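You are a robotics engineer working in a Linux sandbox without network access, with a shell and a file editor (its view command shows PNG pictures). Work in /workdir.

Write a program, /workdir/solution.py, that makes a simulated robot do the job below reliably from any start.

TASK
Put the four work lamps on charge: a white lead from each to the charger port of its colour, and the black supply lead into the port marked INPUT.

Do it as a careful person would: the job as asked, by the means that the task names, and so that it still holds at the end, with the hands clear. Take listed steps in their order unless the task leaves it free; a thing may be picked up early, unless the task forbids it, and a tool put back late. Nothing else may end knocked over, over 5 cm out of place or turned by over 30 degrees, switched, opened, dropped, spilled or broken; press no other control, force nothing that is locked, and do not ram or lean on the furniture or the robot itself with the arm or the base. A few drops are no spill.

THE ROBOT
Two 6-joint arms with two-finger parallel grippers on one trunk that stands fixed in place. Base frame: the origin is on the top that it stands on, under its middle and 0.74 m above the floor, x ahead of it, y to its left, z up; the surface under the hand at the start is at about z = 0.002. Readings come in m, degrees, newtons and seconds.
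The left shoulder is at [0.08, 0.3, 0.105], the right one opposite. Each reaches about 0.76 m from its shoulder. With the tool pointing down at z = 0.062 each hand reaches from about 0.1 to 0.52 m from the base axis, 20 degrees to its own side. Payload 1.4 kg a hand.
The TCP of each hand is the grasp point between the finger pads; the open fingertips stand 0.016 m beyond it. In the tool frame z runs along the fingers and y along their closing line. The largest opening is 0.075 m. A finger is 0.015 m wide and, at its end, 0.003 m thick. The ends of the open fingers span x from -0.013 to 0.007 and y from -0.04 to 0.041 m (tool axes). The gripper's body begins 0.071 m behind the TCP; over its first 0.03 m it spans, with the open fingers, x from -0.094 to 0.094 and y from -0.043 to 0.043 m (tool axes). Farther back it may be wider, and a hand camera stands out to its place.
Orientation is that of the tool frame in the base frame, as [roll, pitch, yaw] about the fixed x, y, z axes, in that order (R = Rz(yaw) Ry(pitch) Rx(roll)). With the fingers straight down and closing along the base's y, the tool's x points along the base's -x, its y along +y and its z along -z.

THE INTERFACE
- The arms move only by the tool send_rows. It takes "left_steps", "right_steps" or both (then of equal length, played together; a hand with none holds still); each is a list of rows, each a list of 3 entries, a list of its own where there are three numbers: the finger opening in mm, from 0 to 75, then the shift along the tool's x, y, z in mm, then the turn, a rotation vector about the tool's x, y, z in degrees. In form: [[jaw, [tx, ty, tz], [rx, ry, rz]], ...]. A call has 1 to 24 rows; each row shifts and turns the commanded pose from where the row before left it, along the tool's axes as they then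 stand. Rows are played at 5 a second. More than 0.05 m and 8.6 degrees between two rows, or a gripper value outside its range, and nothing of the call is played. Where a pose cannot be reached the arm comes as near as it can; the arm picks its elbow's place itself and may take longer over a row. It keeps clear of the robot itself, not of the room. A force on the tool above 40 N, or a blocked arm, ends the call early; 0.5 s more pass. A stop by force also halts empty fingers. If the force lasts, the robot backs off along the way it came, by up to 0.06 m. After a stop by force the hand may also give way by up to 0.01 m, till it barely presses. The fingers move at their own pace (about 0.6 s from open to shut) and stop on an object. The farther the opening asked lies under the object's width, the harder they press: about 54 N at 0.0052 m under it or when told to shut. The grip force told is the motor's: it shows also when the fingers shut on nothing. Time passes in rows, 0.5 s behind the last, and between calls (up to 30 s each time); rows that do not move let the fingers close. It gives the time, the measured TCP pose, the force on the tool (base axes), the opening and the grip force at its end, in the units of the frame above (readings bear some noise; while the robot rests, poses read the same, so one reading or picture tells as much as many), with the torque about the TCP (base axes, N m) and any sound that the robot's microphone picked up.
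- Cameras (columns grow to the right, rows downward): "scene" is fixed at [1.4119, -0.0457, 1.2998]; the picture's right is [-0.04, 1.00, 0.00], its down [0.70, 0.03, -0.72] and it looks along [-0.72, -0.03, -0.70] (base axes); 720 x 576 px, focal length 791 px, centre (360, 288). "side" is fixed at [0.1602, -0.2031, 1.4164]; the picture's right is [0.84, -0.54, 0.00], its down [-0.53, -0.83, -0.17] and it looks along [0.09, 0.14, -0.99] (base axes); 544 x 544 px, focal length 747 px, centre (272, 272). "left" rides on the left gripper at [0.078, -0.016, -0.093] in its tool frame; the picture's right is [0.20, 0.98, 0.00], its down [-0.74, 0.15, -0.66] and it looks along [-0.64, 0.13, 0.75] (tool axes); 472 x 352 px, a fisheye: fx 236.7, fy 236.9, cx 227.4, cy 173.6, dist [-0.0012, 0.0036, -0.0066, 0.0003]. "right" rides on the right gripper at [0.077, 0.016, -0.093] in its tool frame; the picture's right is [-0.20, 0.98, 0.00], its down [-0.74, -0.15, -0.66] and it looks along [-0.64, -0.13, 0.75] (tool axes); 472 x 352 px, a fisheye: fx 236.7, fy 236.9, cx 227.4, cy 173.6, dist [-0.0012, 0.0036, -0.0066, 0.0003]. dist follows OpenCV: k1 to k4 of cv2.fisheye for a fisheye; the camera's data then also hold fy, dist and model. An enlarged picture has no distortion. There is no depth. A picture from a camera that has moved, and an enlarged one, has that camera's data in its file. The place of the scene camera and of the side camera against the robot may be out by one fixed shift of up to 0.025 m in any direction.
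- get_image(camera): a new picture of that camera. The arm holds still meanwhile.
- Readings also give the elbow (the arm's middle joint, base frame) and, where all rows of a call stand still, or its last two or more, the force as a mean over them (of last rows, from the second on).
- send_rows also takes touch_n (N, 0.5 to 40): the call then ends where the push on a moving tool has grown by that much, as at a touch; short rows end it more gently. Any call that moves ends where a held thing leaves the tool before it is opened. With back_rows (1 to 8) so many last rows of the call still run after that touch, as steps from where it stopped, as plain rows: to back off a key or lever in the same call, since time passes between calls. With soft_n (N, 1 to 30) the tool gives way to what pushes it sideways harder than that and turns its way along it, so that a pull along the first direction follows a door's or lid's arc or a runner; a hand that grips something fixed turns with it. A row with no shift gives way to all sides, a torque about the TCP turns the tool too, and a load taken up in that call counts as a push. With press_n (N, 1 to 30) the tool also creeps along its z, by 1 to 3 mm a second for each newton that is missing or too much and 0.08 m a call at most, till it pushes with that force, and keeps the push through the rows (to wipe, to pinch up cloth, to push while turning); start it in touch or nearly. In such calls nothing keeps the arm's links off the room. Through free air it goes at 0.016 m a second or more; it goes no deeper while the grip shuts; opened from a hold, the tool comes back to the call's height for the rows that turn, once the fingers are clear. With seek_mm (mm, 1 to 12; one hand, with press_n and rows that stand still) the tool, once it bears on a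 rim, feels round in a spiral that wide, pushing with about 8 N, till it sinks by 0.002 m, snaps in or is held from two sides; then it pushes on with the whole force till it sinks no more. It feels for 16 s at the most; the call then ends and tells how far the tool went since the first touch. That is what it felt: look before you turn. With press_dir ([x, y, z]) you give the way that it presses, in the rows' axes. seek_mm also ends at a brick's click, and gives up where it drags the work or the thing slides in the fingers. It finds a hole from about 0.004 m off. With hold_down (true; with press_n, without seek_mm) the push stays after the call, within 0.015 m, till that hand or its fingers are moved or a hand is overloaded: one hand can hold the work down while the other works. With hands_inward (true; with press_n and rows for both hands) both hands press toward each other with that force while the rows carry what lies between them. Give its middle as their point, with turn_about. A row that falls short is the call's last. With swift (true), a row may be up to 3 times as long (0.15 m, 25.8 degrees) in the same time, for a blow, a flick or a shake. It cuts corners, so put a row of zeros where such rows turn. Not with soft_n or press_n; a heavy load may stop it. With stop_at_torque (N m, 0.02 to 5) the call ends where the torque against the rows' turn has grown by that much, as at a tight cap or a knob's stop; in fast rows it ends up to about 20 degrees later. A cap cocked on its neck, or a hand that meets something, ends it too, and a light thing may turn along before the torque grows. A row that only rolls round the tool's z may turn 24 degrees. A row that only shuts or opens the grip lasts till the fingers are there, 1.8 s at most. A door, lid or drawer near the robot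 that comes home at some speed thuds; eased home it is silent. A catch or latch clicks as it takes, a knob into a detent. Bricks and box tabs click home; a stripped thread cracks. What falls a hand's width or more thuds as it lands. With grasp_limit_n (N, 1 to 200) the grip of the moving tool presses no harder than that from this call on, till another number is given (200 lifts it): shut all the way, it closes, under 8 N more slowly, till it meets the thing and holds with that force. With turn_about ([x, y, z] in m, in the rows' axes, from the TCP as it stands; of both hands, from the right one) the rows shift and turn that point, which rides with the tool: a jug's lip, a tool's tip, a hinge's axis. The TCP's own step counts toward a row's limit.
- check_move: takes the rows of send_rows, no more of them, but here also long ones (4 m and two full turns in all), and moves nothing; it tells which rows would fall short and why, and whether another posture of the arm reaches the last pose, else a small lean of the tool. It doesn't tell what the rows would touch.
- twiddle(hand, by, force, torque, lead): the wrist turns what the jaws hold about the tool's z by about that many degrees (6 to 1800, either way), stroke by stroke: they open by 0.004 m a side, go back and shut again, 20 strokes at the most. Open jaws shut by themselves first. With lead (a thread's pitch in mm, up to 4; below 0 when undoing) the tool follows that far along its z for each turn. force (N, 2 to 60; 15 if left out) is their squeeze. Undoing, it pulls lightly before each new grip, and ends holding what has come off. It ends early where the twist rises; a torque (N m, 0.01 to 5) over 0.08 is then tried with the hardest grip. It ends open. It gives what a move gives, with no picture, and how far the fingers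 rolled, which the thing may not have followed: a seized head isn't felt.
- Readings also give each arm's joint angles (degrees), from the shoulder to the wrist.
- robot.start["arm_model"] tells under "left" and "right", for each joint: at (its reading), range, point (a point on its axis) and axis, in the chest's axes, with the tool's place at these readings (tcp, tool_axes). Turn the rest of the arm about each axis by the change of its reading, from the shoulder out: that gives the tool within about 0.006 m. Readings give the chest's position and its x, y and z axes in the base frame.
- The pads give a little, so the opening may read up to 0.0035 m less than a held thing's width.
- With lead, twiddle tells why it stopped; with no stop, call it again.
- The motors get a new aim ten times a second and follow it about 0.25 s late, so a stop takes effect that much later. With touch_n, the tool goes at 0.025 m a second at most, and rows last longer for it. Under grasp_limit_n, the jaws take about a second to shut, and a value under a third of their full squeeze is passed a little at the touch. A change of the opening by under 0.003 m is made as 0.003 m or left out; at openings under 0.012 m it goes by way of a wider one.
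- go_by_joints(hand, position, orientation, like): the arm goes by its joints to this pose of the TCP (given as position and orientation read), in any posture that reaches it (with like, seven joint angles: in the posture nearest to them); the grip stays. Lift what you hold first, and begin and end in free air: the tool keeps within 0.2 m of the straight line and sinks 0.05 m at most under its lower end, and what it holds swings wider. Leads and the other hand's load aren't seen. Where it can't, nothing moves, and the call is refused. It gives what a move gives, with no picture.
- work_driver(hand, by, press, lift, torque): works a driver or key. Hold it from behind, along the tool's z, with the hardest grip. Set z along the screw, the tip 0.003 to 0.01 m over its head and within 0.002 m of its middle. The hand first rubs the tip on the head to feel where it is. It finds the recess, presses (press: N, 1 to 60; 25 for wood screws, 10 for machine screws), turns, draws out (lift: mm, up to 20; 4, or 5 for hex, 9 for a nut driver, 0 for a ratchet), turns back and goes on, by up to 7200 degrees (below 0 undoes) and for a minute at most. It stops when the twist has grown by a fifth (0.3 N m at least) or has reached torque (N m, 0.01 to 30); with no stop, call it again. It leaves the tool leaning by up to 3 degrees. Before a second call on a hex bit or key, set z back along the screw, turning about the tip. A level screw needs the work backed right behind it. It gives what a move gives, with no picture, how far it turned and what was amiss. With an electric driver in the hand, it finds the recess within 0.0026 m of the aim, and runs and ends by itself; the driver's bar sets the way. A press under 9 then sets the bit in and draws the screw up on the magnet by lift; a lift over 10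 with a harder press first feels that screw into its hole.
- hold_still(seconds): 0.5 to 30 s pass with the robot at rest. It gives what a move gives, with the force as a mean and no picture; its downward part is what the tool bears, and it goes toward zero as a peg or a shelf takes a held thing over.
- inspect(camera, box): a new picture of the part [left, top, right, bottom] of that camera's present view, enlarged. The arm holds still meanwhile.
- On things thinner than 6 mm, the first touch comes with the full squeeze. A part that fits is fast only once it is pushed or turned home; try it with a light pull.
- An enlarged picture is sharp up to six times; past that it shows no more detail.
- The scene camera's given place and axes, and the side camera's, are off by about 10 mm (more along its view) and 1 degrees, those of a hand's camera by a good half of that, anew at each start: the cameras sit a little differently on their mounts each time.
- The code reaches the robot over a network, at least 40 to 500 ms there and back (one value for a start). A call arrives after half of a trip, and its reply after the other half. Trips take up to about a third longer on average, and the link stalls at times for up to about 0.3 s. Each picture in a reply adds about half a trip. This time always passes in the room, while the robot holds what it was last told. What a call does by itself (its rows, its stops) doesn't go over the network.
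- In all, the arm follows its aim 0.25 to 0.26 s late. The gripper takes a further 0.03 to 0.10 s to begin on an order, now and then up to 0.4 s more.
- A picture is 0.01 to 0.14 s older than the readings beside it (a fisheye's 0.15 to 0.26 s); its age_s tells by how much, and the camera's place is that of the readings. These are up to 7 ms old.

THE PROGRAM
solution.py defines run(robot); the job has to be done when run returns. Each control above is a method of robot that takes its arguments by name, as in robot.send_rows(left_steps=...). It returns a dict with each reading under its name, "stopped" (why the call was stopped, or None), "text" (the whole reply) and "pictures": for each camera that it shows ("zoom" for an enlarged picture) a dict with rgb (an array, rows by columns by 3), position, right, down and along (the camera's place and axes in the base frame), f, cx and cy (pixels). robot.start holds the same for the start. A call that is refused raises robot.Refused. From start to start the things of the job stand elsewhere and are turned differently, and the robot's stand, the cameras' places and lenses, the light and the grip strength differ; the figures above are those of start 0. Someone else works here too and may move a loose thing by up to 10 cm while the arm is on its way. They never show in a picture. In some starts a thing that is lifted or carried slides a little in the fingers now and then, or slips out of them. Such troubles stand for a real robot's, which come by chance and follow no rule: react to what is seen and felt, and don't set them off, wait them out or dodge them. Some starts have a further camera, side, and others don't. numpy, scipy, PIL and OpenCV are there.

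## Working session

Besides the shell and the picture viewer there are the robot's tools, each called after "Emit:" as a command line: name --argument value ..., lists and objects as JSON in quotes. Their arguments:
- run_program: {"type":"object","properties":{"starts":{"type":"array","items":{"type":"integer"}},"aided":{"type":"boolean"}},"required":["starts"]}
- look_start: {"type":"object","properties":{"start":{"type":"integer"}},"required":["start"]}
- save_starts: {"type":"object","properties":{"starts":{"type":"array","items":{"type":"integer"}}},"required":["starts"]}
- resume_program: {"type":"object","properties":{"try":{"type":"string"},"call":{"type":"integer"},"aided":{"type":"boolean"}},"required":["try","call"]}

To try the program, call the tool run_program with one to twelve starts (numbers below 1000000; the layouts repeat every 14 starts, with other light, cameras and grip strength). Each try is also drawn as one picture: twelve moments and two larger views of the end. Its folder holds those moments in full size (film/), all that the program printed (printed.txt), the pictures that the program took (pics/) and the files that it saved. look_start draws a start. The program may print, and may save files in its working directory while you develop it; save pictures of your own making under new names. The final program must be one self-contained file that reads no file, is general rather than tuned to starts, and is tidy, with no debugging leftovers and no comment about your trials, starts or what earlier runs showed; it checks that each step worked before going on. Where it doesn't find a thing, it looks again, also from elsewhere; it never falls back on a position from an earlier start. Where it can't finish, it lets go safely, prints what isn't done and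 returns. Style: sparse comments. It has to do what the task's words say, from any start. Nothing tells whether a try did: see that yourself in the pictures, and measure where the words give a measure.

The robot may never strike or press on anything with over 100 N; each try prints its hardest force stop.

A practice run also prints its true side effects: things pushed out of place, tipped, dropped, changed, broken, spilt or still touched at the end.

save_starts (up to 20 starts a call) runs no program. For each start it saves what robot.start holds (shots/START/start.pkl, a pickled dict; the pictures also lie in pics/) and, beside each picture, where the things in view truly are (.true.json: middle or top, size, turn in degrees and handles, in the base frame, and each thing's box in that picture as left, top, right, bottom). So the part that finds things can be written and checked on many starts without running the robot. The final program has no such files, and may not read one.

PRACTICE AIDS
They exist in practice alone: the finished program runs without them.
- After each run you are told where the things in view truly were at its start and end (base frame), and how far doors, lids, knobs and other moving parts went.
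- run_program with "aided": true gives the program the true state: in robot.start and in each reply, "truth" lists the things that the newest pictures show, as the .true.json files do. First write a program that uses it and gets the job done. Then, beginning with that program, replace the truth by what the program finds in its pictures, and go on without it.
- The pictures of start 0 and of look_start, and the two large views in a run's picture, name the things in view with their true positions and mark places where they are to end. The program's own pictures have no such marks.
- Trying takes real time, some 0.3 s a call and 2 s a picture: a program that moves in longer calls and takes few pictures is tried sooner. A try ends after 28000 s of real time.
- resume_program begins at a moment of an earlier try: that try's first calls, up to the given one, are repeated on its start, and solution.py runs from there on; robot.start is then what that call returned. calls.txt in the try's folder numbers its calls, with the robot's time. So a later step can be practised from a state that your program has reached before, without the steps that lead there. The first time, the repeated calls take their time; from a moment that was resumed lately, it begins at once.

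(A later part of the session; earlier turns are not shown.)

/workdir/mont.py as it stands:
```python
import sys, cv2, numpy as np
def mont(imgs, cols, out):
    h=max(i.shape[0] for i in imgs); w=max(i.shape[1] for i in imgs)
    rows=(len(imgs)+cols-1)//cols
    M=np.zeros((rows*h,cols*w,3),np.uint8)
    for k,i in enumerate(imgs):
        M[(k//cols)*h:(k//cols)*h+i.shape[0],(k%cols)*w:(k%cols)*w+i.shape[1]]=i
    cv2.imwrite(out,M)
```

```bash
cd /workdir && cat src/p0.py src/p1.py src/p7.py
```

```text
import os, pickle, sys, traceback, time  #D
KEPT = []; NOTE = ['']; CLOCK = [0.0, 0]; REPLAY = None; OUT = ['.']  #D
def log(*a, lv=1):  #D
    import numpy as np  #D
    with np.printoptions(precision=2, suppress=True, linewidth=250):  #D
        s = '%6.1f %3d ' % tuple(CLOCK) + ' '.join(('%.3g' % x if isinstance(x, float) else str(x)) for x in a)  #D
    with open(OUT[0] + '/log.txt', 'a') as f: f.write(('   .' if lv > 1 else '') + s + '\n')  #D
def keep(arm, view, pic, box):  #D
    os.makedirs(OUT[0] + '/k', exist_ok=True); n = CLOCK[1]; view.n = n  #D
    who = '/'.join(f.name for f in traceback.extract_stack()[-5:-2])  #D
    pickle.dump(dict(pose=view.pose, side=arm.side, mount=arm.mount, nominal=arm.nominal, read=arm.read, q=arm.q, gap=arm.gap, box=box, who=who, note=NOTE[0], t=arm.reply['t']), open(OUT[0] + '/k/%03d.pkl' % n, 'wb'))  #D
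    log('pic', n, arm.side, who, lv=2)  #D
def untape(path):  #D
    import cv2  #D
    name, given, reply = pickle.load(open(path, 'rb'))  #D
    for p in reply.get('pictures', {}).values(): p['rgb'] = cv2.imdecode(p['rgb'], -1)  #D
    return name, given, reply  #D
class Tape:  #D
    def __init__(self, robot):  #D
        self._robot = robot; self.Refused = robot.Refused; os.makedirs(OUT[0] + '/tape', exist_ok=True); CLOCK[:] = 0.0, -1  #D
        self.start = self._call('start', {})  #D
    def _call(self, name, given):  #D
        import cv2  #D
        CLOCK[1] += 1; n = CLOCK[1]; path = OUT[0] + '/tape/%03d.pkl' % n  #D
        if REPLAY and n <= REPLAY[1]:  #D
            src = '/workdir/runs/%s/tape/%03d.pkl' % (REPLAY[0], n); was, _, reply = untape(src)  #D
            if was != name: raise SystemExit('tape differs at %d: %s, not %s' % (n, was, name))  #D
            if not os.path.lexists(path): os.symlink(os.path.realpath(src), path)  #D
        else:  #D
            try: reply = self._robot.start if name == 'start' else getattr(self._robot, name)(**given)  #D
            except self.Refused as e: reply = dict(refused=str(e)); log('REFUSED', name, e)  #D
            pics = {k: dict(p, rgb=cv2.imencode('.png', p['rgb'])[1]) for k, p in reply.get('pictures', {}).items()}  #D
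            pickle.dump((name, given, dict(reply, pictures=pics)), open(path, 'wb'))  #D
        if 'refused' in reply: raise self.Refused(reply['refused'])  #D
        CLOCK[0] = reply.get('t', CLOCK[0])  #D
        return reply  #D
    def __getattr__(self, name):  #D
        return lambda **given: self._call(name, given)  #D
def S6(x):  #D
    import numpy as np  #D
    return np.r_[np.degrees(x[:3]), x[3:] * 1000]  #D
def P3(M):  #D
    import numpy as np  #D
    return '(%.0f %.0f %.0f, %.0f)' % (*(M[:3, 3] * 1000), np.degrees(np.arctan2(M[1, 0], M[0, 0])))  #D
"""Plugs the four work lamps and the supply lead into the charger."""
import functools
import itertools
import math

import cv2
import numpy as np
from scipy import ndimage, optimize, sparse
from scipy.sparse import csgraph
from scipy.spatial.transform import Rotation

MM = 1e-3
TABLE_Z, TOP_Z = 2 * MM, 54 * MM
DOWN = np.diag([-1.0, 1.0, -1.0])
EX, EY, EZ = np.eye(3)


# ---------------------------------------------------------------- geometry

def rotv(v):
    return cv2.Rodrigues(np.asarray(v, float))[0]


def logr(R):
    return Rotation.from_matrix(R).as_rotvec()


def yawed(angle):
    return rotv(EZ * angle)


def frame(R=np.eye(3), p=(0, 0, 0)):
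    M = np.eye(4)
    M[:3, :3], M[:3, 3] = R, p
    return M


def shift(x=0.0, y=0.0, z=0.0):
    return frame(p=(x, y, z))


def inv(M):
    return frame(M[:3, :3].T, -M[:3, :3].T @ M[:3, 3])


def apply(M, P):
    return np.asarray(P, float) @ M[:3, :3].T + M[:3, 3]


def nudge(M, x):
    """M turned by x[:3] and shifted by x[3:] in its own axes."""
    return M @ frame(rotv(x[:3]), x[3:])


def offset(A, B):
    D = inv(A) @ B
    return np.r_[logr(D[:3, :3]), D[:3, 3]]


def heading(M):
    return np.arctan2(M[1, 0], M[0, 0])


def level(M, z):
    return frame(yawed(heading(M)), (M[0, 3], M[1, 3], z))


def unit(v):
    v = np.asarray(v, float)
    return v / (np.linalg.norm(v, axis=-1, keepdims=True) + 1e-12)


def dist(a, b):
    return np.linalg.norm(np.asarray(a) - np.asarray(b), axis=-1)


def wrap(a):
    return (a + np.pi) % (2 * np.pi) - np.pi


def line(a, b, n):
    """n samples of a straight edge given in mm: rows of point and direction."""
    a, b = np.array(a, float) * MM, np.array(b, float) * MM
    s = (np.arange(n)[:, None] + 0.5) / n
    return np.hstack([a + s * (b - a), np.tile(unit(b - a), (n, 1))])


def within(polygon, points, margin=0.0):
    """Whether points lie in a convex polygon, as cv2.convexHull orders it."""
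    inside = True
    for corner, side in zip(polygon, unit(np.roll(polygon, -1, 0) - polygon)):
        inside = inside & (side[0] * (points[..., 1] - corner[1]) - side[1] * (points[..., 0] - corner[0]) > -margin)
    return inside


def patch(M, x, y, z=0.0):
    """Corners of a rectangle of a frame, given by its ranges in mm."""
    return apply(M, np.array([(a, b, z) for a in x for b in y]) * MM)


def block(M, x, y, z):
    return np.vstack([patch(M, x, y, height) for height in z])


def down_at(x, y, z, yaw=0.0):
    return frame(yawed(yaw) @ DOWN, (x, y, z))


# ---------------------------------------------------------------- arms

JOINTS = [0, 1, 3, 4, 5, 6]
STIFFNESS = np.array([80, 80, 80, 10, 10, 10.0])
SAFE_Z = 0.082


class Stuck(Exception):
    """A step could not be done."""


class Arm:
    """Poses are given in the base frame; tilt and lift correct what the motors read."""

    def __init__(self, robot, side):
        self.robot, self.side = robot, side
        model, chest = robot.start["arm_model"][side], np.array(robot.start["chest position"])
        self.home = np.radians(model["at"])[JOINTS]
        self.limits = np.radians(model["range"])[JOINTS]
        self.points = np.array(model["point"])[JOINTS] + chest
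        self.axes = unit(np.array(model["axis"])[JOINTS])
        self.rest = frame(Rotation.from_matrix(np.array(model["tool_axes"]).T).as_matrix(), model["tcp"] + chest)
        self.rising = np.radians([0.3, 0.85, 0.6, 0.55, 0.55, 0.7])
        self.falling = -np.radians([0.3, 1.15, 1.0, 0.6, 0.55, 0.7])
        self.tilt, self.lift = np.eye(3), 0.0
        self.jaw, self.adrift, self.heard = 75.0, False, ""
        self.take(robot.start)
        self.command, self.park = self.read.copy(), self.read.copy()
        self.lens = Lens(robot.start["pictures"][side])
        self.mount = self.nominal = inv(self.read) @ told_pose(robot.start["pictures"][side])

    def take(self, reply):
        side = self.side
        self.read = frame(Rotation.from_euler("xyz", reply[side + "_orientation"], degrees=True).as_matrix(),
                          reply[side + "_position"])
        self.q = self.solve(self.read, np.radians(reply[side + "_joint angles"])[JOINTS])[0]
        self.gap, self.force = reply[side + "_finger_gap"], np.array(reply[side + "_ft_force"])
        self.reply = reply

    @property
    def pose(self):
        return frame(self.tilt @ self.read[:3, :3], self.read[:3, 3] + EZ * self.lift)

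    def trim(self, view, top):
        """Corrects the readings, and the view, by a lamp's or the charger's level top; gives its corrected pose."""
        before = self.pose
        self.tilt = rotv(np.cross(top[:3, 2], EZ)) @ self.tilt
        self.lift += TOP_Z - (self.pose @ inv(before) @ top)[2, 3]
        view.pose = self.pose @ inv(before) @ view.pose
        log("trim", self.side, np.degrees(logr(self.tilt)), self.lift / MM, lv=2)  #D
        return self.pose @ inv(before) @ top

    def forward(self, q):
        M, points, axes = np.eye(4), [], []
        for point, axis, turn in zip(self.points, self.axes, q - self.home):
            points.append(apply(M, point))
            axes.append(M[:3, :3] @ axis)
            R = rotv(axis * turn)
            M = M @ frame(R, point - R @ point)
        M, axes = M @ self.rest, np.array(axes)
        return M, np.vstack([np.cross(axes, M[:3, 3] - points).T, axes.T])

    def solve(self, M, q):
        q, scale = q.copy(), np.array([1, 1, 1, 0.2, 0.2, 0.2])
        for _ in range(40):
            at, J = self.forward(q)
            e = np.r_[M[:3, 3] - at[:3, 3], logr(M[:3, :3] @ at[:3, :3].T)] * scale
            if np.abs(e).max() < 2e-6:
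                break
            J = J * scale[:, None]
            step = np.linalg.solve(J.T @ J + 1e-5 * np.eye(6), J.T @ e)
            q += step * min(1, 0.3 / np.abs(step).max())
        return q, np.abs(e).max()

    def joints(self, M, q=None):
        read = frame(self.tilt.T @ M[:3, :3], M[:3, 3] - EZ * self.lift)
        return self.solve(read, self.q if q is None else q)

    def reaches(self, M, spare=0.012):
        """Whether the pose, and one a little farther out, lie inside the joints' ranges."""
        out = unit((M[:3, 3] - self.points[0]) * [1, 1, 0]) * spare
        for target in (M, shift(*out) @ M):
            q, miss = self.joints(target, self.home)
            if miss > 1e-4 or (q < self.limits[:, 0] + 0.02).any() or (q > self.limits[:, 1] - 0.02).any():
                return False
        return True

    def leant(self, M):
        """The pose with the fingers leaning outward as little as brings it in reach, or None."""
        axis = np.cross(unit((M[:3, 3] - self.points[0]) * [1, 1, 0]), EZ)
        poses = (frame(rotv(axis * angle) @ M[:3, :3], M[:3, 3]) for angle in np.arange(0, 0.55, 0.03))
        return next((pose for pose in poses if self.reaches(pose, 0.004)), None)

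    def rows(self, poses):
        rows, at = [], self.command
        for M in poses:
            move, turn = M[:3, 3] - at[:3, 3], logr(M[:3, :3] @ at[:3, :3].T)
            n = int(max(np.linalg.norm(move) / 0.048, np.linalg.norm(turn) / 0.145)) + 1
            R = at[:3, :3]
            for _ in range(n):
                rows.append([float(self.jaw), (R.T @ move / n / MM).tolist(), np.degrees(R.T @ turn / n).tolist()])
                R = rotv(turn / n) @ R
            at = M
        return rows

    def allows(self, qs):
        """Whether the arm's own checks let these commands through."""
        rows = self.rows([self.forward(q)[0] for q in qs])
        text = self.robot.check_move(**{self.side + "_steps": rows[:24]})["text"]
        if "fall short" in text: log("short", text)  #D
        return "fall short" not in text

    def send(self, poses):
        rows, self.command = self.rows(poses), poses[-1]
        self.heard = ""
        for i in range(0, len(rows), 24):
            self.take(self.robot.send_rows(**{self.side + "_steps": rows[i:i + 24]}))
            self.heard += str(self.reply.get("heard", ""))
            if "heard" in self.reply: log("heard", self.reply["heard"])  #D
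            if self.reply["stopped"] or "out of reach" in self.reply["text"]:
                self.command = self.read.copy()
                self.adrift |= "now the measured" not in str(self.reply["stopped"])
                log("STOPPED", self.side, self.reply["stopped"], [k + str(v) for k, v in self.reply.items() if "reach" in k], self.force, self.gap)  #D
                return False
        return True

    def drive(self, qs):
        return self.send([self.forward(q)[0] for q in qs])

    def relax(self):
        self.drive([self.q + (self.rising + self.falling) / 2] * 2)

    def rise(self, z=SAFE_Z):
        """Goes straight up into free air; after a cut-short call it sets the commanded pose anew there."""
        if self.pose[2, 3] < z - 0.008:
            self.move(shift(z=z - self.pose[2, 3]) @ self.pose, free=False)
        if self.adrift:
            angles = Rotation.from_matrix(self.read[:3, :3]).as_euler("xyz", degrees=True)
            self.command, self.adrift = shift(z=0.008) @ self.read, False
            self.take(self.robot.go_by_joints(hand=self.side, position=self.command[:3, 3].tolist(),
                                              orientation=angles.tolist(), like=self.reply[self.side + "_joint angles"]))

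    def travel(self, M):
        """Goes to a pose by way of a height that clears everything on the table."""
        self.rise()
        over = shift(z=max(0.0, SAFE_Z - M[2, 3])) @ M
        if abs(wrap(heading(M) - heading(self.pose))) > 2:
            self.move(down_at(*self.pose[:3, 3]))
        self.move(over, M)

    def leaning(self, M, force, point):
        """The command under which the soft joints rest at a pose while a point of it pushes with this force."""
        q = self.joints(M)[0]
        J = self.forward(q)[1]
        torque = J.T @ np.r_[force, np.cross(point - M[:3, 3], force)]
        return q + (self.rising + self.falling) / 2 + torque / STIFFNESS

    def path(self, stops, step):
        """Joint angles along straight lines through the stops."""
        at, qs = self.pose, [self.q]
        for M in stops:
            if len(qs) > 1 and np.allclose(M, at):
                continue
            move, turn = M[:3, 3] - at[:3, 3], logr(M[:3, :3] @ at[:3, :3].T)
            n = int(max(np.linalg.norm(move) / step, np.linalg.norm(turn) / (4 * step))) + 1
            for k in np.arange(1, n + 1) / n:
                q, miss = self.joints(frame(rotv(turn * k) @ at[:3, :3], at[:3, 3] + move * k), qs[-1])
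                if miss > 0.004:
                    raise Stuck("a pose is out of reach")
                qs.append(np.clip(q, self.limits[:, 0] + 0.02, self.limits[:, 1] - 0.02))
            at = M
        return qs

    def lead(self, qs):
        """The path's commands: each joint is led by its friction, on the side that it moves to."""
        middle, band = (self.rising + self.falling) / 2, (self.rising - self.falling) / 2
        side, out = np.zeros(6), []
        for a, b in zip(qs, qs[1:]):
            side = np.where(np.abs(b - a) > [6e-4, 6e-4, 6e-4, 1e-3, 1e-3, 3e-3], np.sign(b - a), side)
            out.append(b + middle + band * side)
        return out, side

    def move(self, *stops, step=0.03, free=True):
        """Goes through the stops and comes to rest; in free air it learns the joints' friction."""
        qs = self.path(stops, step)
        commands, side = self.lead(qs)
        if not self.drive(commands + commands[-1:] * 2 + [qs[-1] + (self.rising + self.falling) / 2]):
            raise Stuck("a move was cut short")
        if free:
            short = np.clip(qs[-1] - self.q, -0.006, 0.006) * np.where(np.abs(qs[-1] - qs[0]) > 0.005, 0.7, 0.35)
            self.rising = np.clip(self.rising + short * (side > 0), -0.01, 0.05)
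            self.falling = np.clip(self.falling + short * (side < 0), -0.05, 0.01)
        log("move", self.side, stops[-1][:3, 3] / MM, "err", (self.pose[:3, 3] - stops[-1][:3, 3]) / MM, np.degrees(self.q - qs[-1]), np.degrees(qs[-1] - qs[0]), lv=2)  #D

    def grip(self, jaw):
        self.jaw = jaw
        self.send([self.command] * 2)

    def calibrate(self):
        """Finds where the hand's camera truly sits."""
        side, best = np.sign(self.park[1, 3]), 0.0
        for x, y in ((0.33, 0.2), (0.3, 0.1), (0.3, 0.26)):
            self.travel(down_at(x, side * y, SAFE_Z))
            shots = []
            for jaw in (66, 20):
                self.grip(jaw)
                shots.append((self.look(patch(self.pose, (-25, 18), (-48, 48), 10)), self.gap))
            mount, quality = find_mount(shots, self.nominal)
            log("mount", self.side, S6(offset(self.nominal, mount)), quality)  #D
            if quality > best:
                self.mount, best = mount, quality
            if best > 0.85:
                break
        self.jaw = 75

    def look(self, points):
        """An enlarged picture that shows these points of the base frame, as far as the camera can."""
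        camera = self.pose @ self.mount
        box = self.lens.box(apply(inv(camera), points))
        pic = self.robot.inspect(camera=self.side, box=box)["pictures"]["zoom"]
        view = View(pic, camera)
        view.covers = finger_covers(self.mount, self.gap)
        keep(self, view, pic, box)  #D
        return view
```

```bash
cd /workdir && cat src/p8.py; cat dv.py; cat build.py; cat vw.py
```

```text
# ---------------------------------------------------------------- knowing the table

class Lamp:
    def __init__(self, colour, pose):
        self.colour, self.pose = colour, pose
        self.backed = None
        self.far_end = None


class Port:
    """A socket on a lamp, or on the charger at y mm from its middle."""

    def __init__(self, name, kind, holder, y=None, lamp=None):
        self.name, self.kind, self.holder, self.y, self.lamp = name, kind, holder, y, lamp
        self.filled, self.failures = False, 0

    @property
    def pose(self):
        return self.holder.pose @ (LAMP_PORT if self.y is None else shift(y=self.y * MM) @ CHARGER_PORT)

    def plug_at(self, depth, y=0.0, z=0.0):
        """The pose of a plug whose tip is so many mm inside."""
        return self.pose @ shift(depth * MM - SHAPES[self.kind].reach, y * MM, z * MM)


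class Charger:
    def __init__(self, pose, colours):
        self.pose, self.colours = pose, colours


class Table:
    """What is known of the things on the table, and the looking that keeps it true."""

    def __init__(self, robot):
        self.arms = {side: Arm(robot, side) for side in ("right", "left")}
        self.busy = None
        self.charger, self.lamps, self.rails, self.ports = None, {}, {}, []
        self.loose = None

    def use(self, side):
        """Gives an arm, with the other one out of its way."""
        if self.busy and self.busy.side != side:
            self.busy.travel(self.busy.park)
        self.busy = self.arms[side]
        return self.busy

    def side_of(self, pose):
        return "left" if pose[1, 3] > self.charger.pose[1, 3] else "right"

    def overview(self, side, x, y, z=0.15, yaw=0.0):
        """A wide picture from above, and the ranges of x and y that it covers."""
        arm = self.use(side)
        arm.jaw = 75
        arm.travel(down_at(x, y, z, yaw))
        ground = frame(yawed(yaw), (x, y + 0.02 * np.sign(arm.park[1, 3]), 0))
        view = arm.look(patch(ground, (-85, 140), (-125, 125), 10))
        corners = patch(ground, (-100, 180), (-170, 170))
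        return arm, view, tuple(zip(corners.min(0)[:2], corners.max(0)[:2]))

    def find_the_charger(self):
        for side, x, y in (("right", 0.26, -0.15), ("right", 0.24, -0.07), ("right", 0.28, -0.23),
                           ("right", 0.21, -0.15), ("left", 0.26, 0.05), ("left", 0.26, 0.2), ("right", 0.26, -0.35)):
            arm, view, area = self.overview(side, x, y, 0.14)
            pose, colours = find_charger(view, *area)
            if colours:
                self.charger = Charger(arm.trim(view, pose), colours)
                log("charger", P3(self.charger.pose), colours)  #D
                return
        raise Stuck("the charger was not found")

    def find_the_lamps(self):
        """Looks along the row, then behind and in front of it, until all lamps and both rails are known."""
        middle = self.charger.pose[1, 3]
        row = [(side, x, middle + sign * y, 0.15, 0.0) for x, spacing in ((0.22, (0.15, 0.29)), (0.25, (0.22, 0.35)))
               for side, sign in (("right", -1), ("left", 1)) for y in spacing]
        behind = [(side, x, sign * y, 0.15, -1.1 * sign) for x, y in ((0.12, 0.07), (0.15, 0.12))
                  for side, sign in (("left", 1), ("right", -1))]
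        front = [("left" if y > 0 else "right", 0.31, y, 0.15, 0.0) for y in middle + np.arange(0.35, -0.36, -0.14)]
        for stand in row[:4] + behind[:1] + row[4:] + behind[1:] + front:
            arm, view, area = self.overview(*stand)
            found = find_lamps(view, *area)
            if found:
                before = view.pose
                arm.trim(view, min((pose for _, pose in found), key=lambda M: dist(M[:3, 3], before[:3, 3])))
            for colour, pose in found:
                lamp = self.lamps.setdefault(colour, Lamp(colour, None))
                if lamp.pose is None:
                    lamp.pose = level(view.pose @ inv(before) @ pose, TOP_Z)
                    log("lamp", colour, P3(lamp.pose))  #D
            if arm.side not in self.rails and stand in row:
                self.note_rail(arm.side, view)
            known = [lamp.colour for lamp in self.lamps.values() if lamp.pose is not None]
            if set(known) >= set(self.charger.colours) and len(self.rails) == 2:
                return
        raise Stuck("not all lamps and rails were found")

    def note_rail(self, side, view):
        x, y = self.charger.pose[:2, 3]
        sign = 1 if side == "left" else -1
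        rail = find_rail(view, (x - 0.12, x), sorted((y + sign * 0.09, y + sign * 0.45)))
        if rail:
            front, inner = rail[0], rail[1 if sign > 0 else 2]
            if view.sees(apply(inv(view.pose), (front - 0.008, inner - sign * 0.012, RAIL_Z))):
                self.rails[side] = (front, inner)
                log("rail", side, np.array(rail) / MM)  #D

    def sight(self, arm, holder, y=0, trim=False):
        """Measures a lamp, or the charger round its port at y, from where the arm stands."""
        for wide in (0, 25):
            if holder is self.charger:
                span = max(-84, y - 84) - wide, min(84, y + 84) + wide
                view = arm.look(patch(holder.pose, (-14 - wide, 14 + wide), span))
                x, middle = holder.pose[:2, 3]
                pose = find_charger(view, (x - 0.05, x + 0.05), (middle - 0.12, middle + 0.12), holder.colours)[0]
            else:
                view = arm.look(patch(holder.pose, (-36 - wide, 36 + wide), (-46 - wide, 46 + wide)))
                pose = fit_lamp(view, holder.pose)
                if pose is None:
                    pose = dict(find_lamps(view, *around(holder.pose[:3, 3], 0.1))).get(holder.colour)
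            if pose is not None:
                holder.pose = arm.trim(view, pose) if trim else pose
                return
        raise Stuck("it is not to be seen where it stood")

    def visit(self, lamp):
        """Looks at a lamp from close by, and searches for it if it is gone; gives the arm that is there."""
        for _ in range(2):
            arm = self.use(self.side_of(lamp.pose))
            x, y = lamp.pose[:2, 3]
            arm.jaw = 75
            if x > self.rails[arm.side][0]:
                arm.travel(down_at(x + 0.045, y, 0.1))
            else:
                arm.travel(shift(z=0.055) @ self.lamp_grip(arm, lamp.pose))
            try:
                self.sight(arm, lamp, trim=True)
                log("visit", lamp.colour, P3(lamp.pose))  #D
                return arm
            except Stuck:
                last, lamp.pose = lamp.pose, None
                try:
                    self.find_the_lamps()
                finally:
                    lamp.pose = last if lamp.pose is None else lamp.pose
        raise Stuck(f"the {lamp.colour} lamp cannot be made out")

    @staticmethod
    def lamp_grip(arm, pose):
        """The fingers lie on its front and back, with their tips above the height of a rail."""
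        return down_at(*pose[:2, 3], RAIL_Z + 4 * MM + TIP_Z, heading(pose) - np.sign(arm.park[1, 3]) * np.pi / 2)

    def solids(self):
        solids = [block(self.charger.pose, (-70, 13), (-85, 85), (-52, 0))]
        return solids + [block(lamp.pose, (-35, 35), (-42, 42), (-52, 0)) for lamp in self.lamps.values()]

    def plugs_in(self, view, x, y, kinds=tuple(SHAPES)):
        """The loose plugs in a picture, without what only looks like one on a lamp, the charger or a port."""
        found, covers = find_plugs(view, x, y, kinds), list(view.covers)
        for solid in self.solids() + [block(port.pose, (-34, 0), (-15, 15), (-4, 4)) for port in self.ports if port.filled]:
            view.hide(solid)
        found = [plug for plug in found if view.sees(apply(inv(view.pose) @ plug.pose, (-20 * MM, 0, 0)))]
        view.covers = covers
        return found

    def plugs(self):
        if self.loose is None:
            self.scan()
        return self.loose

    def scan(self):
        """Finds all loose plugs, and by their cords which of them belong together."""
        wanted = {kind: sum(port.kind == kind and not port.filled for port in self.ports) for kind in SHAPES}
        low, high = self.rails["right"][1] - 0.18, self.rails["left"][1] + 0.17
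        sightings, gaps, same = [], {}, {}
        for x, z, ys in ((0.3, 0.15, np.linspace(low, high, 7)), (0.22, 0.15, np.linspace(high, low, 6)),
                         (0.36, 0.12, np.linspace(low - 0.05, high + 0.05, 8))):
            for y in ys:
                _, view, area = self.overview("left" if y > 0 else "right", x, y, z)
                found = self.plugs_in(view, *area)
                log("scan", int(y / MM), *("%s %s %.2f" % (p.kind, P3(p.pose), p.merit) for p in found), lv=2)  #D
                sightings += [(plug, view) for plug in found]
                if {"round", "flat"} <= {plug.kind for plug in found}:
                    gaps.update(cord_gaps(view, [plug for plug in found if plug.kind != "black"]))
                same = merged(sightings)
                loose = [plug for kind in SHAPES for plug in
                         [p for p in dict.fromkeys(same.values()) if p.kind == kind][:wanted[kind]]]
                sure = len(loose) == sum(wanted.values()) and all(plug.merit > LIKELY + 0.06 for plug in loose)
                if sure and x != 0.3:
                    break
            if sure:
                break
        self.loose = loose
        self.pair({(a, b): min([gap for (c, d), gap in gaps.items() if (same[c], same[d]) == (a, b)], default=np.inf)
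                   for a in loose for b in loose})
        for p in loose: log("plug", p.kind, P3(p.pose), p.merit, P3(p.mate.pose) if p.mate else "")  #D

    def pair(self, gaps):
        rounds, flats = ([plug for plug in self.loose if plug.kind == kind] for kind in ("round", "flat"))
        cost = [[min(gaps[a, b], 110) + 500 * dist(a.place, b.place) + 20 * dist(a.pose[:2, 0], b.pose[:2, 0])
                 for b in flats] for a in rounds]
        log("pair", np.array(cost).round().tolist())  #D
        for i, j in zip(*optimize.linear_sum_assignment(np.reshape(cost, (len(rounds), len(flats))))):
            rounds[i].mate, flats[j].mate = flats[j], rounds[i]
        # A flat plug without a loose mate hangs on a lamp.
        waiting = [port.lamp for port in self.ports if port.lamp and not port.filled and self.socket(port.lamp).filled]
        singles = [plug for plug in flats if plug.mate is None]
        cost = [[dist(plug.place, lamp.far_end.place) for plug in singles] for lamp in waiting]
        matched = dict(zip(*optimize.linear_sum_assignment(np.reshape(cost, (len(waiting), len(singles))))))
        for i, j in matched.items():
            waiting[i].far_end = singles[j]

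    def socket(self, lamp):
        return next(port for port in self.ports if port.holder is lamp)

    def refind(self, arm, plug):
        """Looks at a plug from above; if it is no longer near where it lay, all plugs are searched anew."""
        others = [other for other in self.loose if other.kind == plug.kind and other is not plug]
        yaw = np.clip(wrap(heading(plug.pose) - np.pi), -0.6, 0.6)
        arm.jaw = 75
        for dx, dy in ((0.02, 0), (0.05, 0), (0.02, 0.025)):
            arm.travel(down_at(*plug.place, SAFE_Z, yaw) @ shift(-dx, dy))
            view = arm.look(patch(shift(*plug.place), (-60, 60), (-60, 60), 7))
            kinds = ["black"] if plug.kind == "black" else ["flat", "round"]
            found = [p for p in self.plugs_in(view, *around(plug.place, 0.075), kinds) if p.kind == plug.kind]
            found = [p for p in found if dist(p.place, plug.place) < min([0.04] + [dist(p.place, o.place) for o in others])]
            if found:
                log("refind", plug.kind, P3(plug.pose), "->", P3(found[0].pose), found[0].merit)  #D
                plug.pose = found[0].pose
                return
        self.loose = None
        raise Stuck("a plug is not where it lay")


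def merged(sightings):
    """Maps each sighting of a plug to the best sighting of the same plug, best first."""
    same, best = {}, []
    for plug, view in sorted(sightings, key=lambda s: -s[0].merit - 0.12 * (s[0].kind == "flat")):
        twins = [other for other, seen_in in best if seen_in is not view
                 and dist(other.place, plug.place) < (0.042 if other.kind == plug.kind else 0.018)]
        same[plug] = twins[0] if twins else plug
        if not twins:
            best.append((plug, view))
    return same


import sys, json, pickle, glob, os, importlib, types
import numpy as np, cv2
np.set_printoptions(precision=2,suppress=True,linewidth=200)
exec(compile(''.join(open(f).read() for f in sorted(glob.glob('/workdir/src/p*.py'))),'sol','exec'))
from mont import mont
def loadpic(path):
    path=path.replace('.png','')
    d=json.load(open(path+'.json')); d['rgb']=cv2.imread(path+'.png')[:,:,::-1].copy(); return d
def oldpic(p):
    return dict(rgb=p.rgb,f=p.K[0,0],cx=p.K[0,2],cy=p.K[1,2],right=p.T[:3,0],down=p.T[:3,1],along=p.T[:3,2],position=p.T[:3,3])
def draw(view,sets,scale=1,gain=1):
    im=cv2.resize(np.clip(view.rgb*gain,0,255).astype(np.uint8)[:,:,::-1],None,fx=scale,fy=scale,interpolation=cv2.INTER_CUBIC).copy()
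    for uv,col in sets:
        for p in np.asarray(uv).reshape(-1,2):
            if np.abs(p).max()<5000: cv2.circle(im,tuple(np.round(((p+.5)*scale-.5)*16).astype(int)),16,col,-1,cv2.LINE_AA,4)
    return im
def show6(x): return np.r_[np.degrees(x[:3]),x[3:]*1000]
def kept(run,n):
    d=pickle.load(open(f'/workdir/runs/{run}/k/{n:03d}.pkl','rb'))
    if 'pic' not in d: d['pic']=untape(f'/workdir/runs/{run}/tape/{n:03d}.pkl')[2]['pictures']['zoom']
    v=View(d['pic'],d['pose']); v.d=d; v.n=n; v.run=run; v.covers=finger_covers(d['mount'],d['gap']); return v
def allkept(run): return [kept(run,int(os.path.basename(f)[:-4])) for f in sorted(glob.glob(f'/workdir/runs/{run}/k/*.pkl'))]
OUT[0]='/tmp'
def u8(a): return np.clip(a,0,255).astype(np.uint8)[:,:,::-1].copy()
SURV=[r[5+9:] for r in sorted(glob.glob('/workdir/runs/019_start*')+glob.glob('/workdir/runs/020_start*'),key=lambda r:r[-2:])]
def sview(run,n):
    v=kept(run,n); m=pickle.load(open('/workdir/mounts.pkl','rb'))[run,v.d['side']]
    v.pose=v.pose@inv(v.d['mount'])@m; v.covers=finger_covers(m,v.d['gap']); return v
def truth(start):
    T={}
    for f in glob.glob('/workdir/shots/%d/pics/*.true.json'%(start%14)):
        for t in json.load(open(f))['things']: T[t['name'],tuple(t['centre'])]=t
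    return list(T.values())
KIND={'white flat plug':'flat','white round plug':'round'}
def true_plugs(start):
    return [(KIND.get(t['name'],'black'),np.array(t['centre']),np.radians(t['yaw']+90)) for t in truth(start) if 'plug' in t['name']]
import glob,sys
args=sys.argv[1:]
s=''.join(open(f).read() for f in sorted(glob.glob('/workdir/src/p*.py')))
for a in args:
    if a=='final': s=''.join(l for l in s.splitlines(True) if not l.rstrip().endswith('#D'))
    elif ':' in a: s=s.replace('REPLAY = None','REPLAY = (%r, %s)'%tuple(a.split(':')))
    else: s+='\n'+open(a).read()
compile(s,'s','exec')
open('/workdir/solution.py','w').write(s.rstrip()+'\n')
from dv import *
run=sys.argv[1]; cols=int(sys.argv[3]) if len(sys.argv)>3 else 4
V=allkept(run) if sys.argv[2]=='all' else [kept(run,int(x)) for x in sys.argv[2].split(',')]
ims=[]
for v in V:
    if sys.argv[2]=='all' and 'calib' in v.d['who']: continue
    im=u8(v.rgb); cv2.putText(im,'%d f%d'%(v.n,v.f),(4,16),0,.6,(0,255,0),2); ims.append(im)
mont(ims,cols,'/workdir/v/a.png')
```

View /workdir/runs/021_start2/film.png

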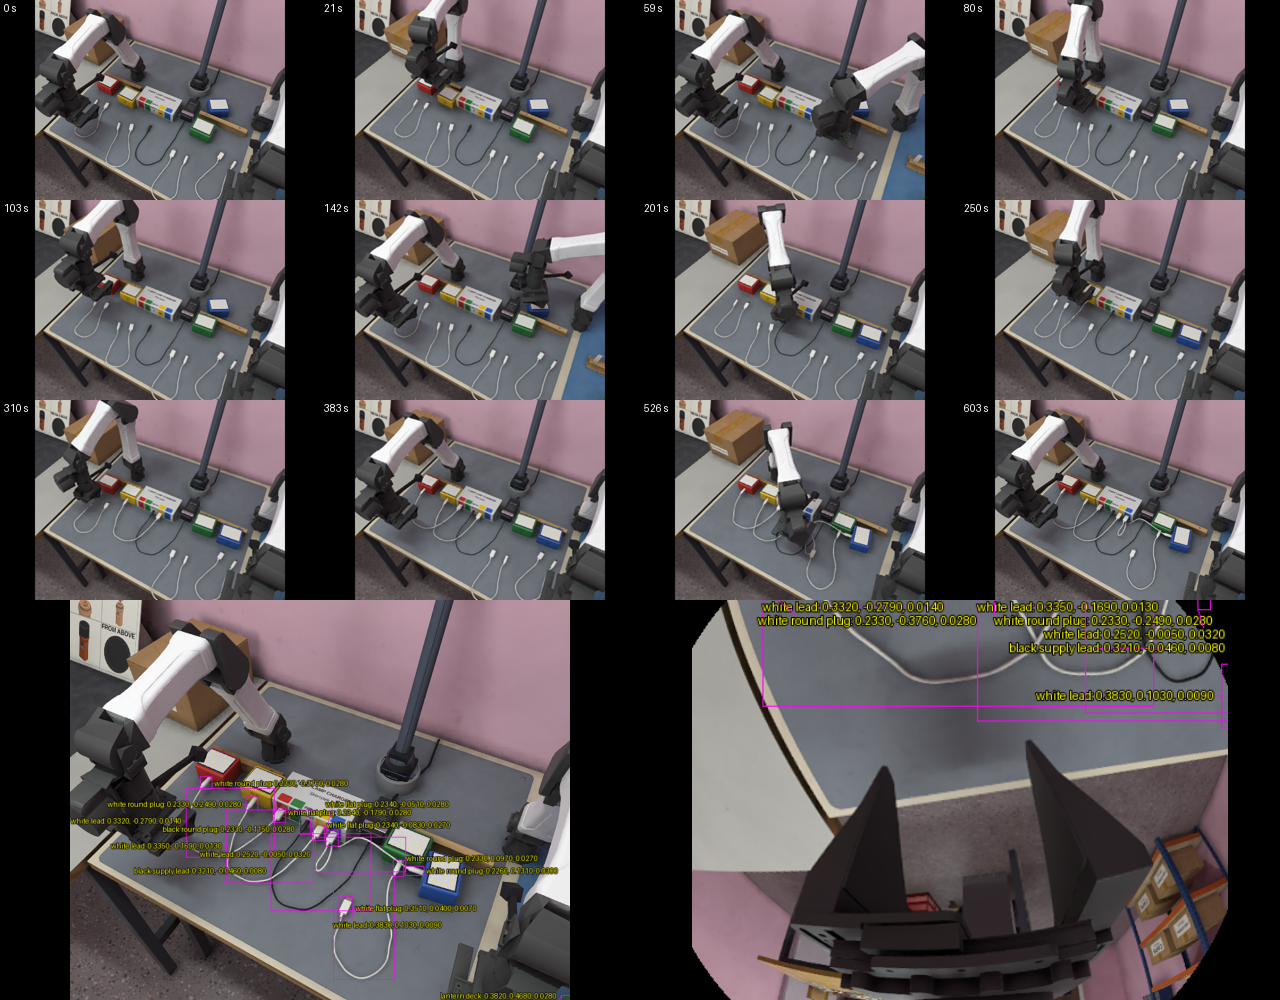

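```bash
cd /workdir && awk '$0 ~ /^   \./ {t=substr($0,5)} {print}' runs/021_start2/log.txt | sed -n '/SERVE blue port/,/seated blue port/p' | cut -c1-220 | head -90; ls runs/021_start2/film; ls runs/021_start2
```

```text
 485.1 434 SERVE blue port
   . 487.4 435 move left [289.7  201.91  82.  ] err [-3.4   2.29 -0.27] [-0.09 -0.62  0.8   0.05  0.01 -0.54] [  2.78   7.78  -8.09   1.05   0.21 -12.97]
   . 487.4 436 pic 436 left fetch/pick/refind
 487.4 436 refind flat (257 211 4, 165) -> (261 210 6, 165) 0.743
   . 490.7 437 move left [277.61 205.32  37.19] err [-0.91 -2.02 -2.05] [ 0.3   0.07  0.41 -0.56 -0.19  0.55] [  0.29   0.58   9.82 -10.63  -0.02   1.25]
   . 490.7 438 pic 438 left serve/fetch/pick
 490.7 438 hover [-0.1   0.79  0.16 16.63  2.47 28.61] 6.5 0.674
   . 493.6 439 move left [277.66 205.45  12.8 ] err [0.84 1.75 3.94] [-0.45 -0.42 -0.51  0.88  0.02  0.01] [-0.34  2.13  3.11 -5.15  0.19 -0.51]
 494.7 440 gap 15.1 [2.  1.1 4.1]
   . 497.1 441 move left [277.66 205.45  72.8 ] err [ 1.64  0.25 -2.26] [-0.33 -0.71  1.07 -1.56 -0.23 -0.17] [ 0.35 -4.   -8.95 13.13  0.16 -0.02]
   . 497.1 442 pic 442 left serve/fetch/hold_of
 497.1 442 hold flat [ 0.02 -0.18  0.06  0.98  0.01  0.59] 0.805 15.1
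   . 498.6 443 move left [279.3 205.7  82. ] err [ 2.3   1.3  -3.77] [-0.51  0.12  0.68 -1.2  -0.05 -0.11] [-0.   -0.5  -2.13  2.63 -0.   -0.  ]
   . 501.6 444 move left [271.84 -50.58  82.  ] err [-10.24   8.28   7.03] [ 0.53 -2.3   2.31  0.95  0.08 -0.1 ] [ 32.32  36.1  -50.27  15.75  -0.46  46.22]
   . 501.6 445 pic 445 left serve/insert/sight
   . 501.6 445 trim left [-0.41 -1.   -0.  ] -4.16
   . 503.6 446 move left [274.23 -48.86  38.76] err [-2.83  0.56  5.88] [ 0.26 -1.91  1.68 -0.77  0.14  1.04] [ -0.68   2.65   6.3  -10.36  -0.07  -3.73]
   . 503.6 447 pic 447 left line_up/tip/sight
   . 503.6 447 tip [  0.77   0.67   0.87 -22.21   0.62   5.91] F [-2.5  3.2 -1.1] site [ 204.95 -108.06   53.48] [ 0.09 -0.08 -3.72]
   . 505.4 448 move left [263.35 -47.7   38.41] err [-2.85  0.   -2.17] [ 0.34 -0.24  0.9  -0.61  0.01  0.01] [ 0.86  0.09  1.4  -0.47 -0.04 -0.02]
   . 505.4 449 pic 449 left insert/line_up/hold_of
 505.4 449 hold flat [ 0.37 -2.41  0.33 -0.94  0.    0.68] 0.534 15.1
 505.4 449 TROUBLE serve a plug shifted in the fingers serve
   . 507.9 451 move left [279.9  -47.2   35.34] err [1.3 1.5 5.9] [-0.28 -1.31  0.73 -0.27  0.05  0.43] [-2.13  3.   -5.    2.01  0.04 -2.13]
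   . 509.5 452 move left [281.2 -45.7  82. ] err [ 0.1   3.5  -6.66] [-0.35 -0.16  1.88 -1.08 -0.12 -0.15] [ 0.   -0.15 -9.01  9.17  0.    0.  ]
   . 511.2 453 move left [335.   -36.98 100.  ] err [ 20.2  -15.22   2.54] [-0.48 -2.71  3.79 -0.76  0.1  -0.04] [ -5.88  12.75 -28.06   7.72  -0.1   -2.67]
   . 511.2 454 pic 454 left attempt/recover/lay
 511.2 454 lay [300.   -36.98] [300.   -36.98] 0
   . 513.6 455 move left [300.   -36.98  33.  ] err [-2.7   0.18  2.54] [ 0.   -0.89  0.98 -0.37 -0.63  0.2 ] [  3.75  -7.88  30.32 -15.03  -0.16   3.32]
   . 515.5 456 move left [300.   -36.98  18.  ] err [0.9  1.38 3.14] [-0.   -0.55  0.11  0.2   0.57  0.2 ] [-0.    1.42  1.57 -2.71  0.63 -0.2 ]
   . 518.2 458 move left [300.8 -36.2  82. ] err [-2.    3.6  -2.26] [-0.11 -1.09  2.35 -1.12 -0.01 -0.11] [  0.    -0.6  -12.77  13.37   0.    -0.  ]
 519.3 459 SERVE blue port
   . 523.1 460 move left [397.9 295.  114.5] err [-1.4   6.9  -7.76] [-1.14  0.68  0.99 -0.57 -0.03 -0.35] [-48.95 -13.15  12.96   1.08  -0.05 -48.73]
   . 526.3 461 move right [317.92 -36.15  82.  ] err [-7.22 -1.95 -0.38] [ 0.21 -1.13  2.01 -0.45 -0.74 -0.49] [39.89  2.54  4.15 -9.11 -2.01 39.84]
   . 526.3 462 pic 462 right fetch/pick/refind
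 526.3 462 refind flat (284 -36 7, -180) -> (281 -35 11, -148) 0.804
   . 530.4 463 move right [295.56 -25.49  41.96] err [-5.66 -2.51 -4.44] [ 0.14 -0.18  1.55 -0.45 -0.49  0.13] [  6.02   2.72   4.61  -7.94   0.48 -25.12]
   . 530.4 464 pic 464 right serve/fetch/pick
 530.4 464 hover [ 0.35 -3.9  -6.5  13.47  0.2  27.09] 10.7 1
   . 533.8 465 move right [291.21 -24.55  16.97] err [-3.11 -2.25  4.65] [-0.01 -0.41 -0.26  1.4  -0.27  0.16] [ 1.07  1.21  2.6  -4.77  0.44 -5.4 ]
 534.9 466 gap 15.1 [3.  1.7 5.1]
   . 537.1 467 move right [291.21 -24.55  76.97] err [-1.31 -2.15 -4.35] [-0.17  0.54  0.39  0.12 -0.21  0.  ] [ 0.08 -1.88 -9.94 11.21  0.35 -0.1 ]
   . 537.1 468 pic 468 right serve/fetch/hold_of
 537.1 468 hold flat [ 0.07  3.68  0.12 -4.26 -0.02 -0.28] 1 15.1
   . 538.6 469 move right [289.9 -26.7  82. ] err [-1.1  -1.6  -2.68] [-0.09  0.16  0.5  -0.07 -0.1   0.01] [ 0.   -0.13 -1.93  2.06  0.    0.  ]
   . 541.0 470 move right [272.51 -45.02  82.  ] err [-4.31 -0.68 -4.28] [ 0.33  0.35  0.71 -0.07 -0.28 -0.3 ] [ -3.67 -10.18  14.2   -5.54   0.47  34.59]
   . 541.0 471 pic 471 right serve/insert/sight
   . 541.0 471 trim right [-0.67 -1.91 -0.  ] -2.72
   . 542.8 472 move right [266.37 -52.37  38.74] err [-3.57 -0.33 -1.86] [ 0.21  0.16  0.41  0.14 -0.28  0.42] [-1.78  0.42  8.01 -8.21 -2.37 -0.65]
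   . 542.8 473 pic 473 right line_up/tip/sight
   . 542.8 473 tip [  0.3   -0.82  -0.26 -20.07   1.04  -1.54] F [ 0.8  1.7 -0.5] site [ 206.19 -115.09   53.91] [-0.02 -0.12 -0.46]
   . 544.6 474 move right [256.59 -51.56  38.74] err [ 1.41 -1.34 -1.15] [-0.43  0.17  0.09 -0.15 -0.2  -0.27] [ 1.   -1.62  1.64 -0.89  0.3   0.78]
   . 544.6 475 pic 475 right insert/line_up/hold_of
 544.6 475 hold flat [ 0.    3.78  0.18 -4.36  0.06 -0.53] 0.91 15.1
   . 544.6 476 pic 476 right line_up/tip/sight
   . 544.6 476 tip [ -0.08  -0.05  -0.42 -17.11   2.3   -1.77] F [ 1.5  0.2 -0.2] site [ 204.89 -114.3    54.28] [ 0.07 -0.04 -0.17]
   . 546.7 477 move right [246.88 -50.39  39.37] err [ 1.42  0.09 -0.78] [-0.19  0.17 -0.05 -0.19 -0.02  0.03] [ 1.64 -1.36  1.47 -0.19  0.01  1.23]
   . 546.7 478 pic 478 right line_up/tip/sight
   . 546.7 478 tip [-0.1   0.03 -0.27 -7.4  -0.61 -0.69] F [3.  2.9 0.9] site [ 204.97 -114.73   54.19] [ 0.04 -0.06 -0.11]
   . 548.3 479 move right [242.9  -50.77  39.25] err [-0.   -0.33  0.03] [-0.08 -0.16  0.2  -0.14 -0.05  0.09] [ 0.63 -0.79  0.94 -0.09  0.03  0.36]
   . 548.3 480 pic 480 right line_up/tip/sight
   . 548.3 480 tip [-0.08  0.07 -0.14 -2.14  0.11  0.24] F [-0.2  0.  -0.2] site [ 204.82 -114.86   53.96] [ 0.06 -0.02 -0.14]
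 548.3 480 lined up [-2.14  0.11  0.24]
   . 550.3 481 move right [233.77 -50.9   39.02] err [5.33 0.2  1.07] [-0.3  -0.3  -0.17 -0.59  0.74 -0.1 ] [ 1.14 -1.17  1.68 -0.48 -0.05  1.  ]
   . 550.3 482 pic 482 right press/tip/sight
   . 550.3 482 tip [-0.36  1.42 -0.2   0.73 -0.42  0.47] F [2.3 0.5 1.7] site [ 204.26 -114.93   54.19] [-0.02  0.13 -0.08]
   . 551.7 484 pic 484 right press/tip/sight
   . 551.7 484 tip [-0.32  1.14 -0.2   1.69 -0.29  0.53] F [ 2.1 -1.9 -1.6] site [ 203.38 -115.59   54.92] [-0.19  0.45  0.13]
 551.7 484 push 5 [0. 0. 0.] [ 1.69 -0.29  0.53] [ 2.1 -1.9 -1.6]
   . 553.1 486 pic 486 right press/tip/sight
   . 553.1 486 tip [-0.26  0.76 -0.2   2.9  -0.07  0.5 ] F [ 4.8 -4.3 -3.3] site [ 202.95 -115.92   55.09] [-0.22  0.57  0.22]
 553.1 486 push 8 [0. 0. 0.] [ 2.9  -0.07  0.5 ] [ 4.8 -4.3 -3.3]
   . 554.5 489 pic 489 right press/tip/sight
   . 554.5 489 tip [-0.16  0.67 -0.13  3.53  0.03  0.5 ] F [ 9.2 -1.  -1.7] site [ 202.15 -116.09   55.54] [-0.23  0.79  0.26]
 554.5 489 push 11 [0. 0. 0.] [3.53 0.03 0.5 ] [ 9.2 -1.  -1.7]
   . 556.0 492 pic 492 right press/tip/sight
   . 556.0 492 tip [-0.15  0.64 -0.11  3.65  0.06  0.5 ] F [12.2 -1.7 -2.3] site [ 201.59 -116.49   55.69] [-0.32  0.86  0.34]
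 556.0 492 push 14 [0. 0. 0.] [3.65 0.06 0.5 ] [12.2 -1.7 -2.3]
   . 557.4 495 pic 495 right press/tip/sight
   . 557.4 495 tip [0.02 0.43 0.24 6.06 0.05 0.54] F [13.9 -1.  -2.9] site [ 200.58 -116.82   56.18] [-0.57  1.05  0.41]
 557.4 495 push 17 [0. 0. 0.] [6.06 0.05 0.54] [13.9 -1.  -2.9]
 558.9 497 heard snap
   . 558.9 498 pic 498 right press/tip/sight
   . 558.9 498 tip [ 0.21 -0.07  0.43  9.2   0.32  0.5 ] F [16.9  0.9 -1.9] site [ 201.04 -116.52   56.06] [-0.49  1.05  0.34]
 558.9 498 push 17 [0. 0. 0.] [9.2  0.32 0.5 ] [16.9  0.9 -1.9]
   . 563.6 501 move right [229.9  -52.4   65.08] err [-1.6 -2.6  0.5] [-0.12 -0.28  0.34  0.37 -0.01 -0.05] [ 0.   -1.43 -3.98  5.41  0.    0.  ]
   . 565.0 502 move right [228.3 -55.   82. ] err [-0.3  -0.7   2.88] [-0.04 -0.25 -0.34  0.59  0.   -0.04] [-0.   -0.67 -2.92  3.59 -0.    0.  ]
   . 566.5 503 move right [258.58 -52.67  82.  ] err [-2.08 -1.33  0.08] [ 0.08 -0.18  0.28  0.24 -0.08 -0.22] [-2.04  1.65 -2.57 -2.8   2.77 -1.86]
   . 566.5 504 pic 504 right serve/depth_in/sight
   . 566.5 504 trim right [-0.67 -1.74  0.  ] -2.52
00_0s.png
01_21s.png
02_59s.png
03_80s.png
04_103s.png
05_142s.png
06_201s.png
07_250s.png
08_310s.png
09_383s.png
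10_526s.png
11_603s.png
calls.txt
film
film.png
k
log.txt
pics
printed.txt
solution.py
tape
```

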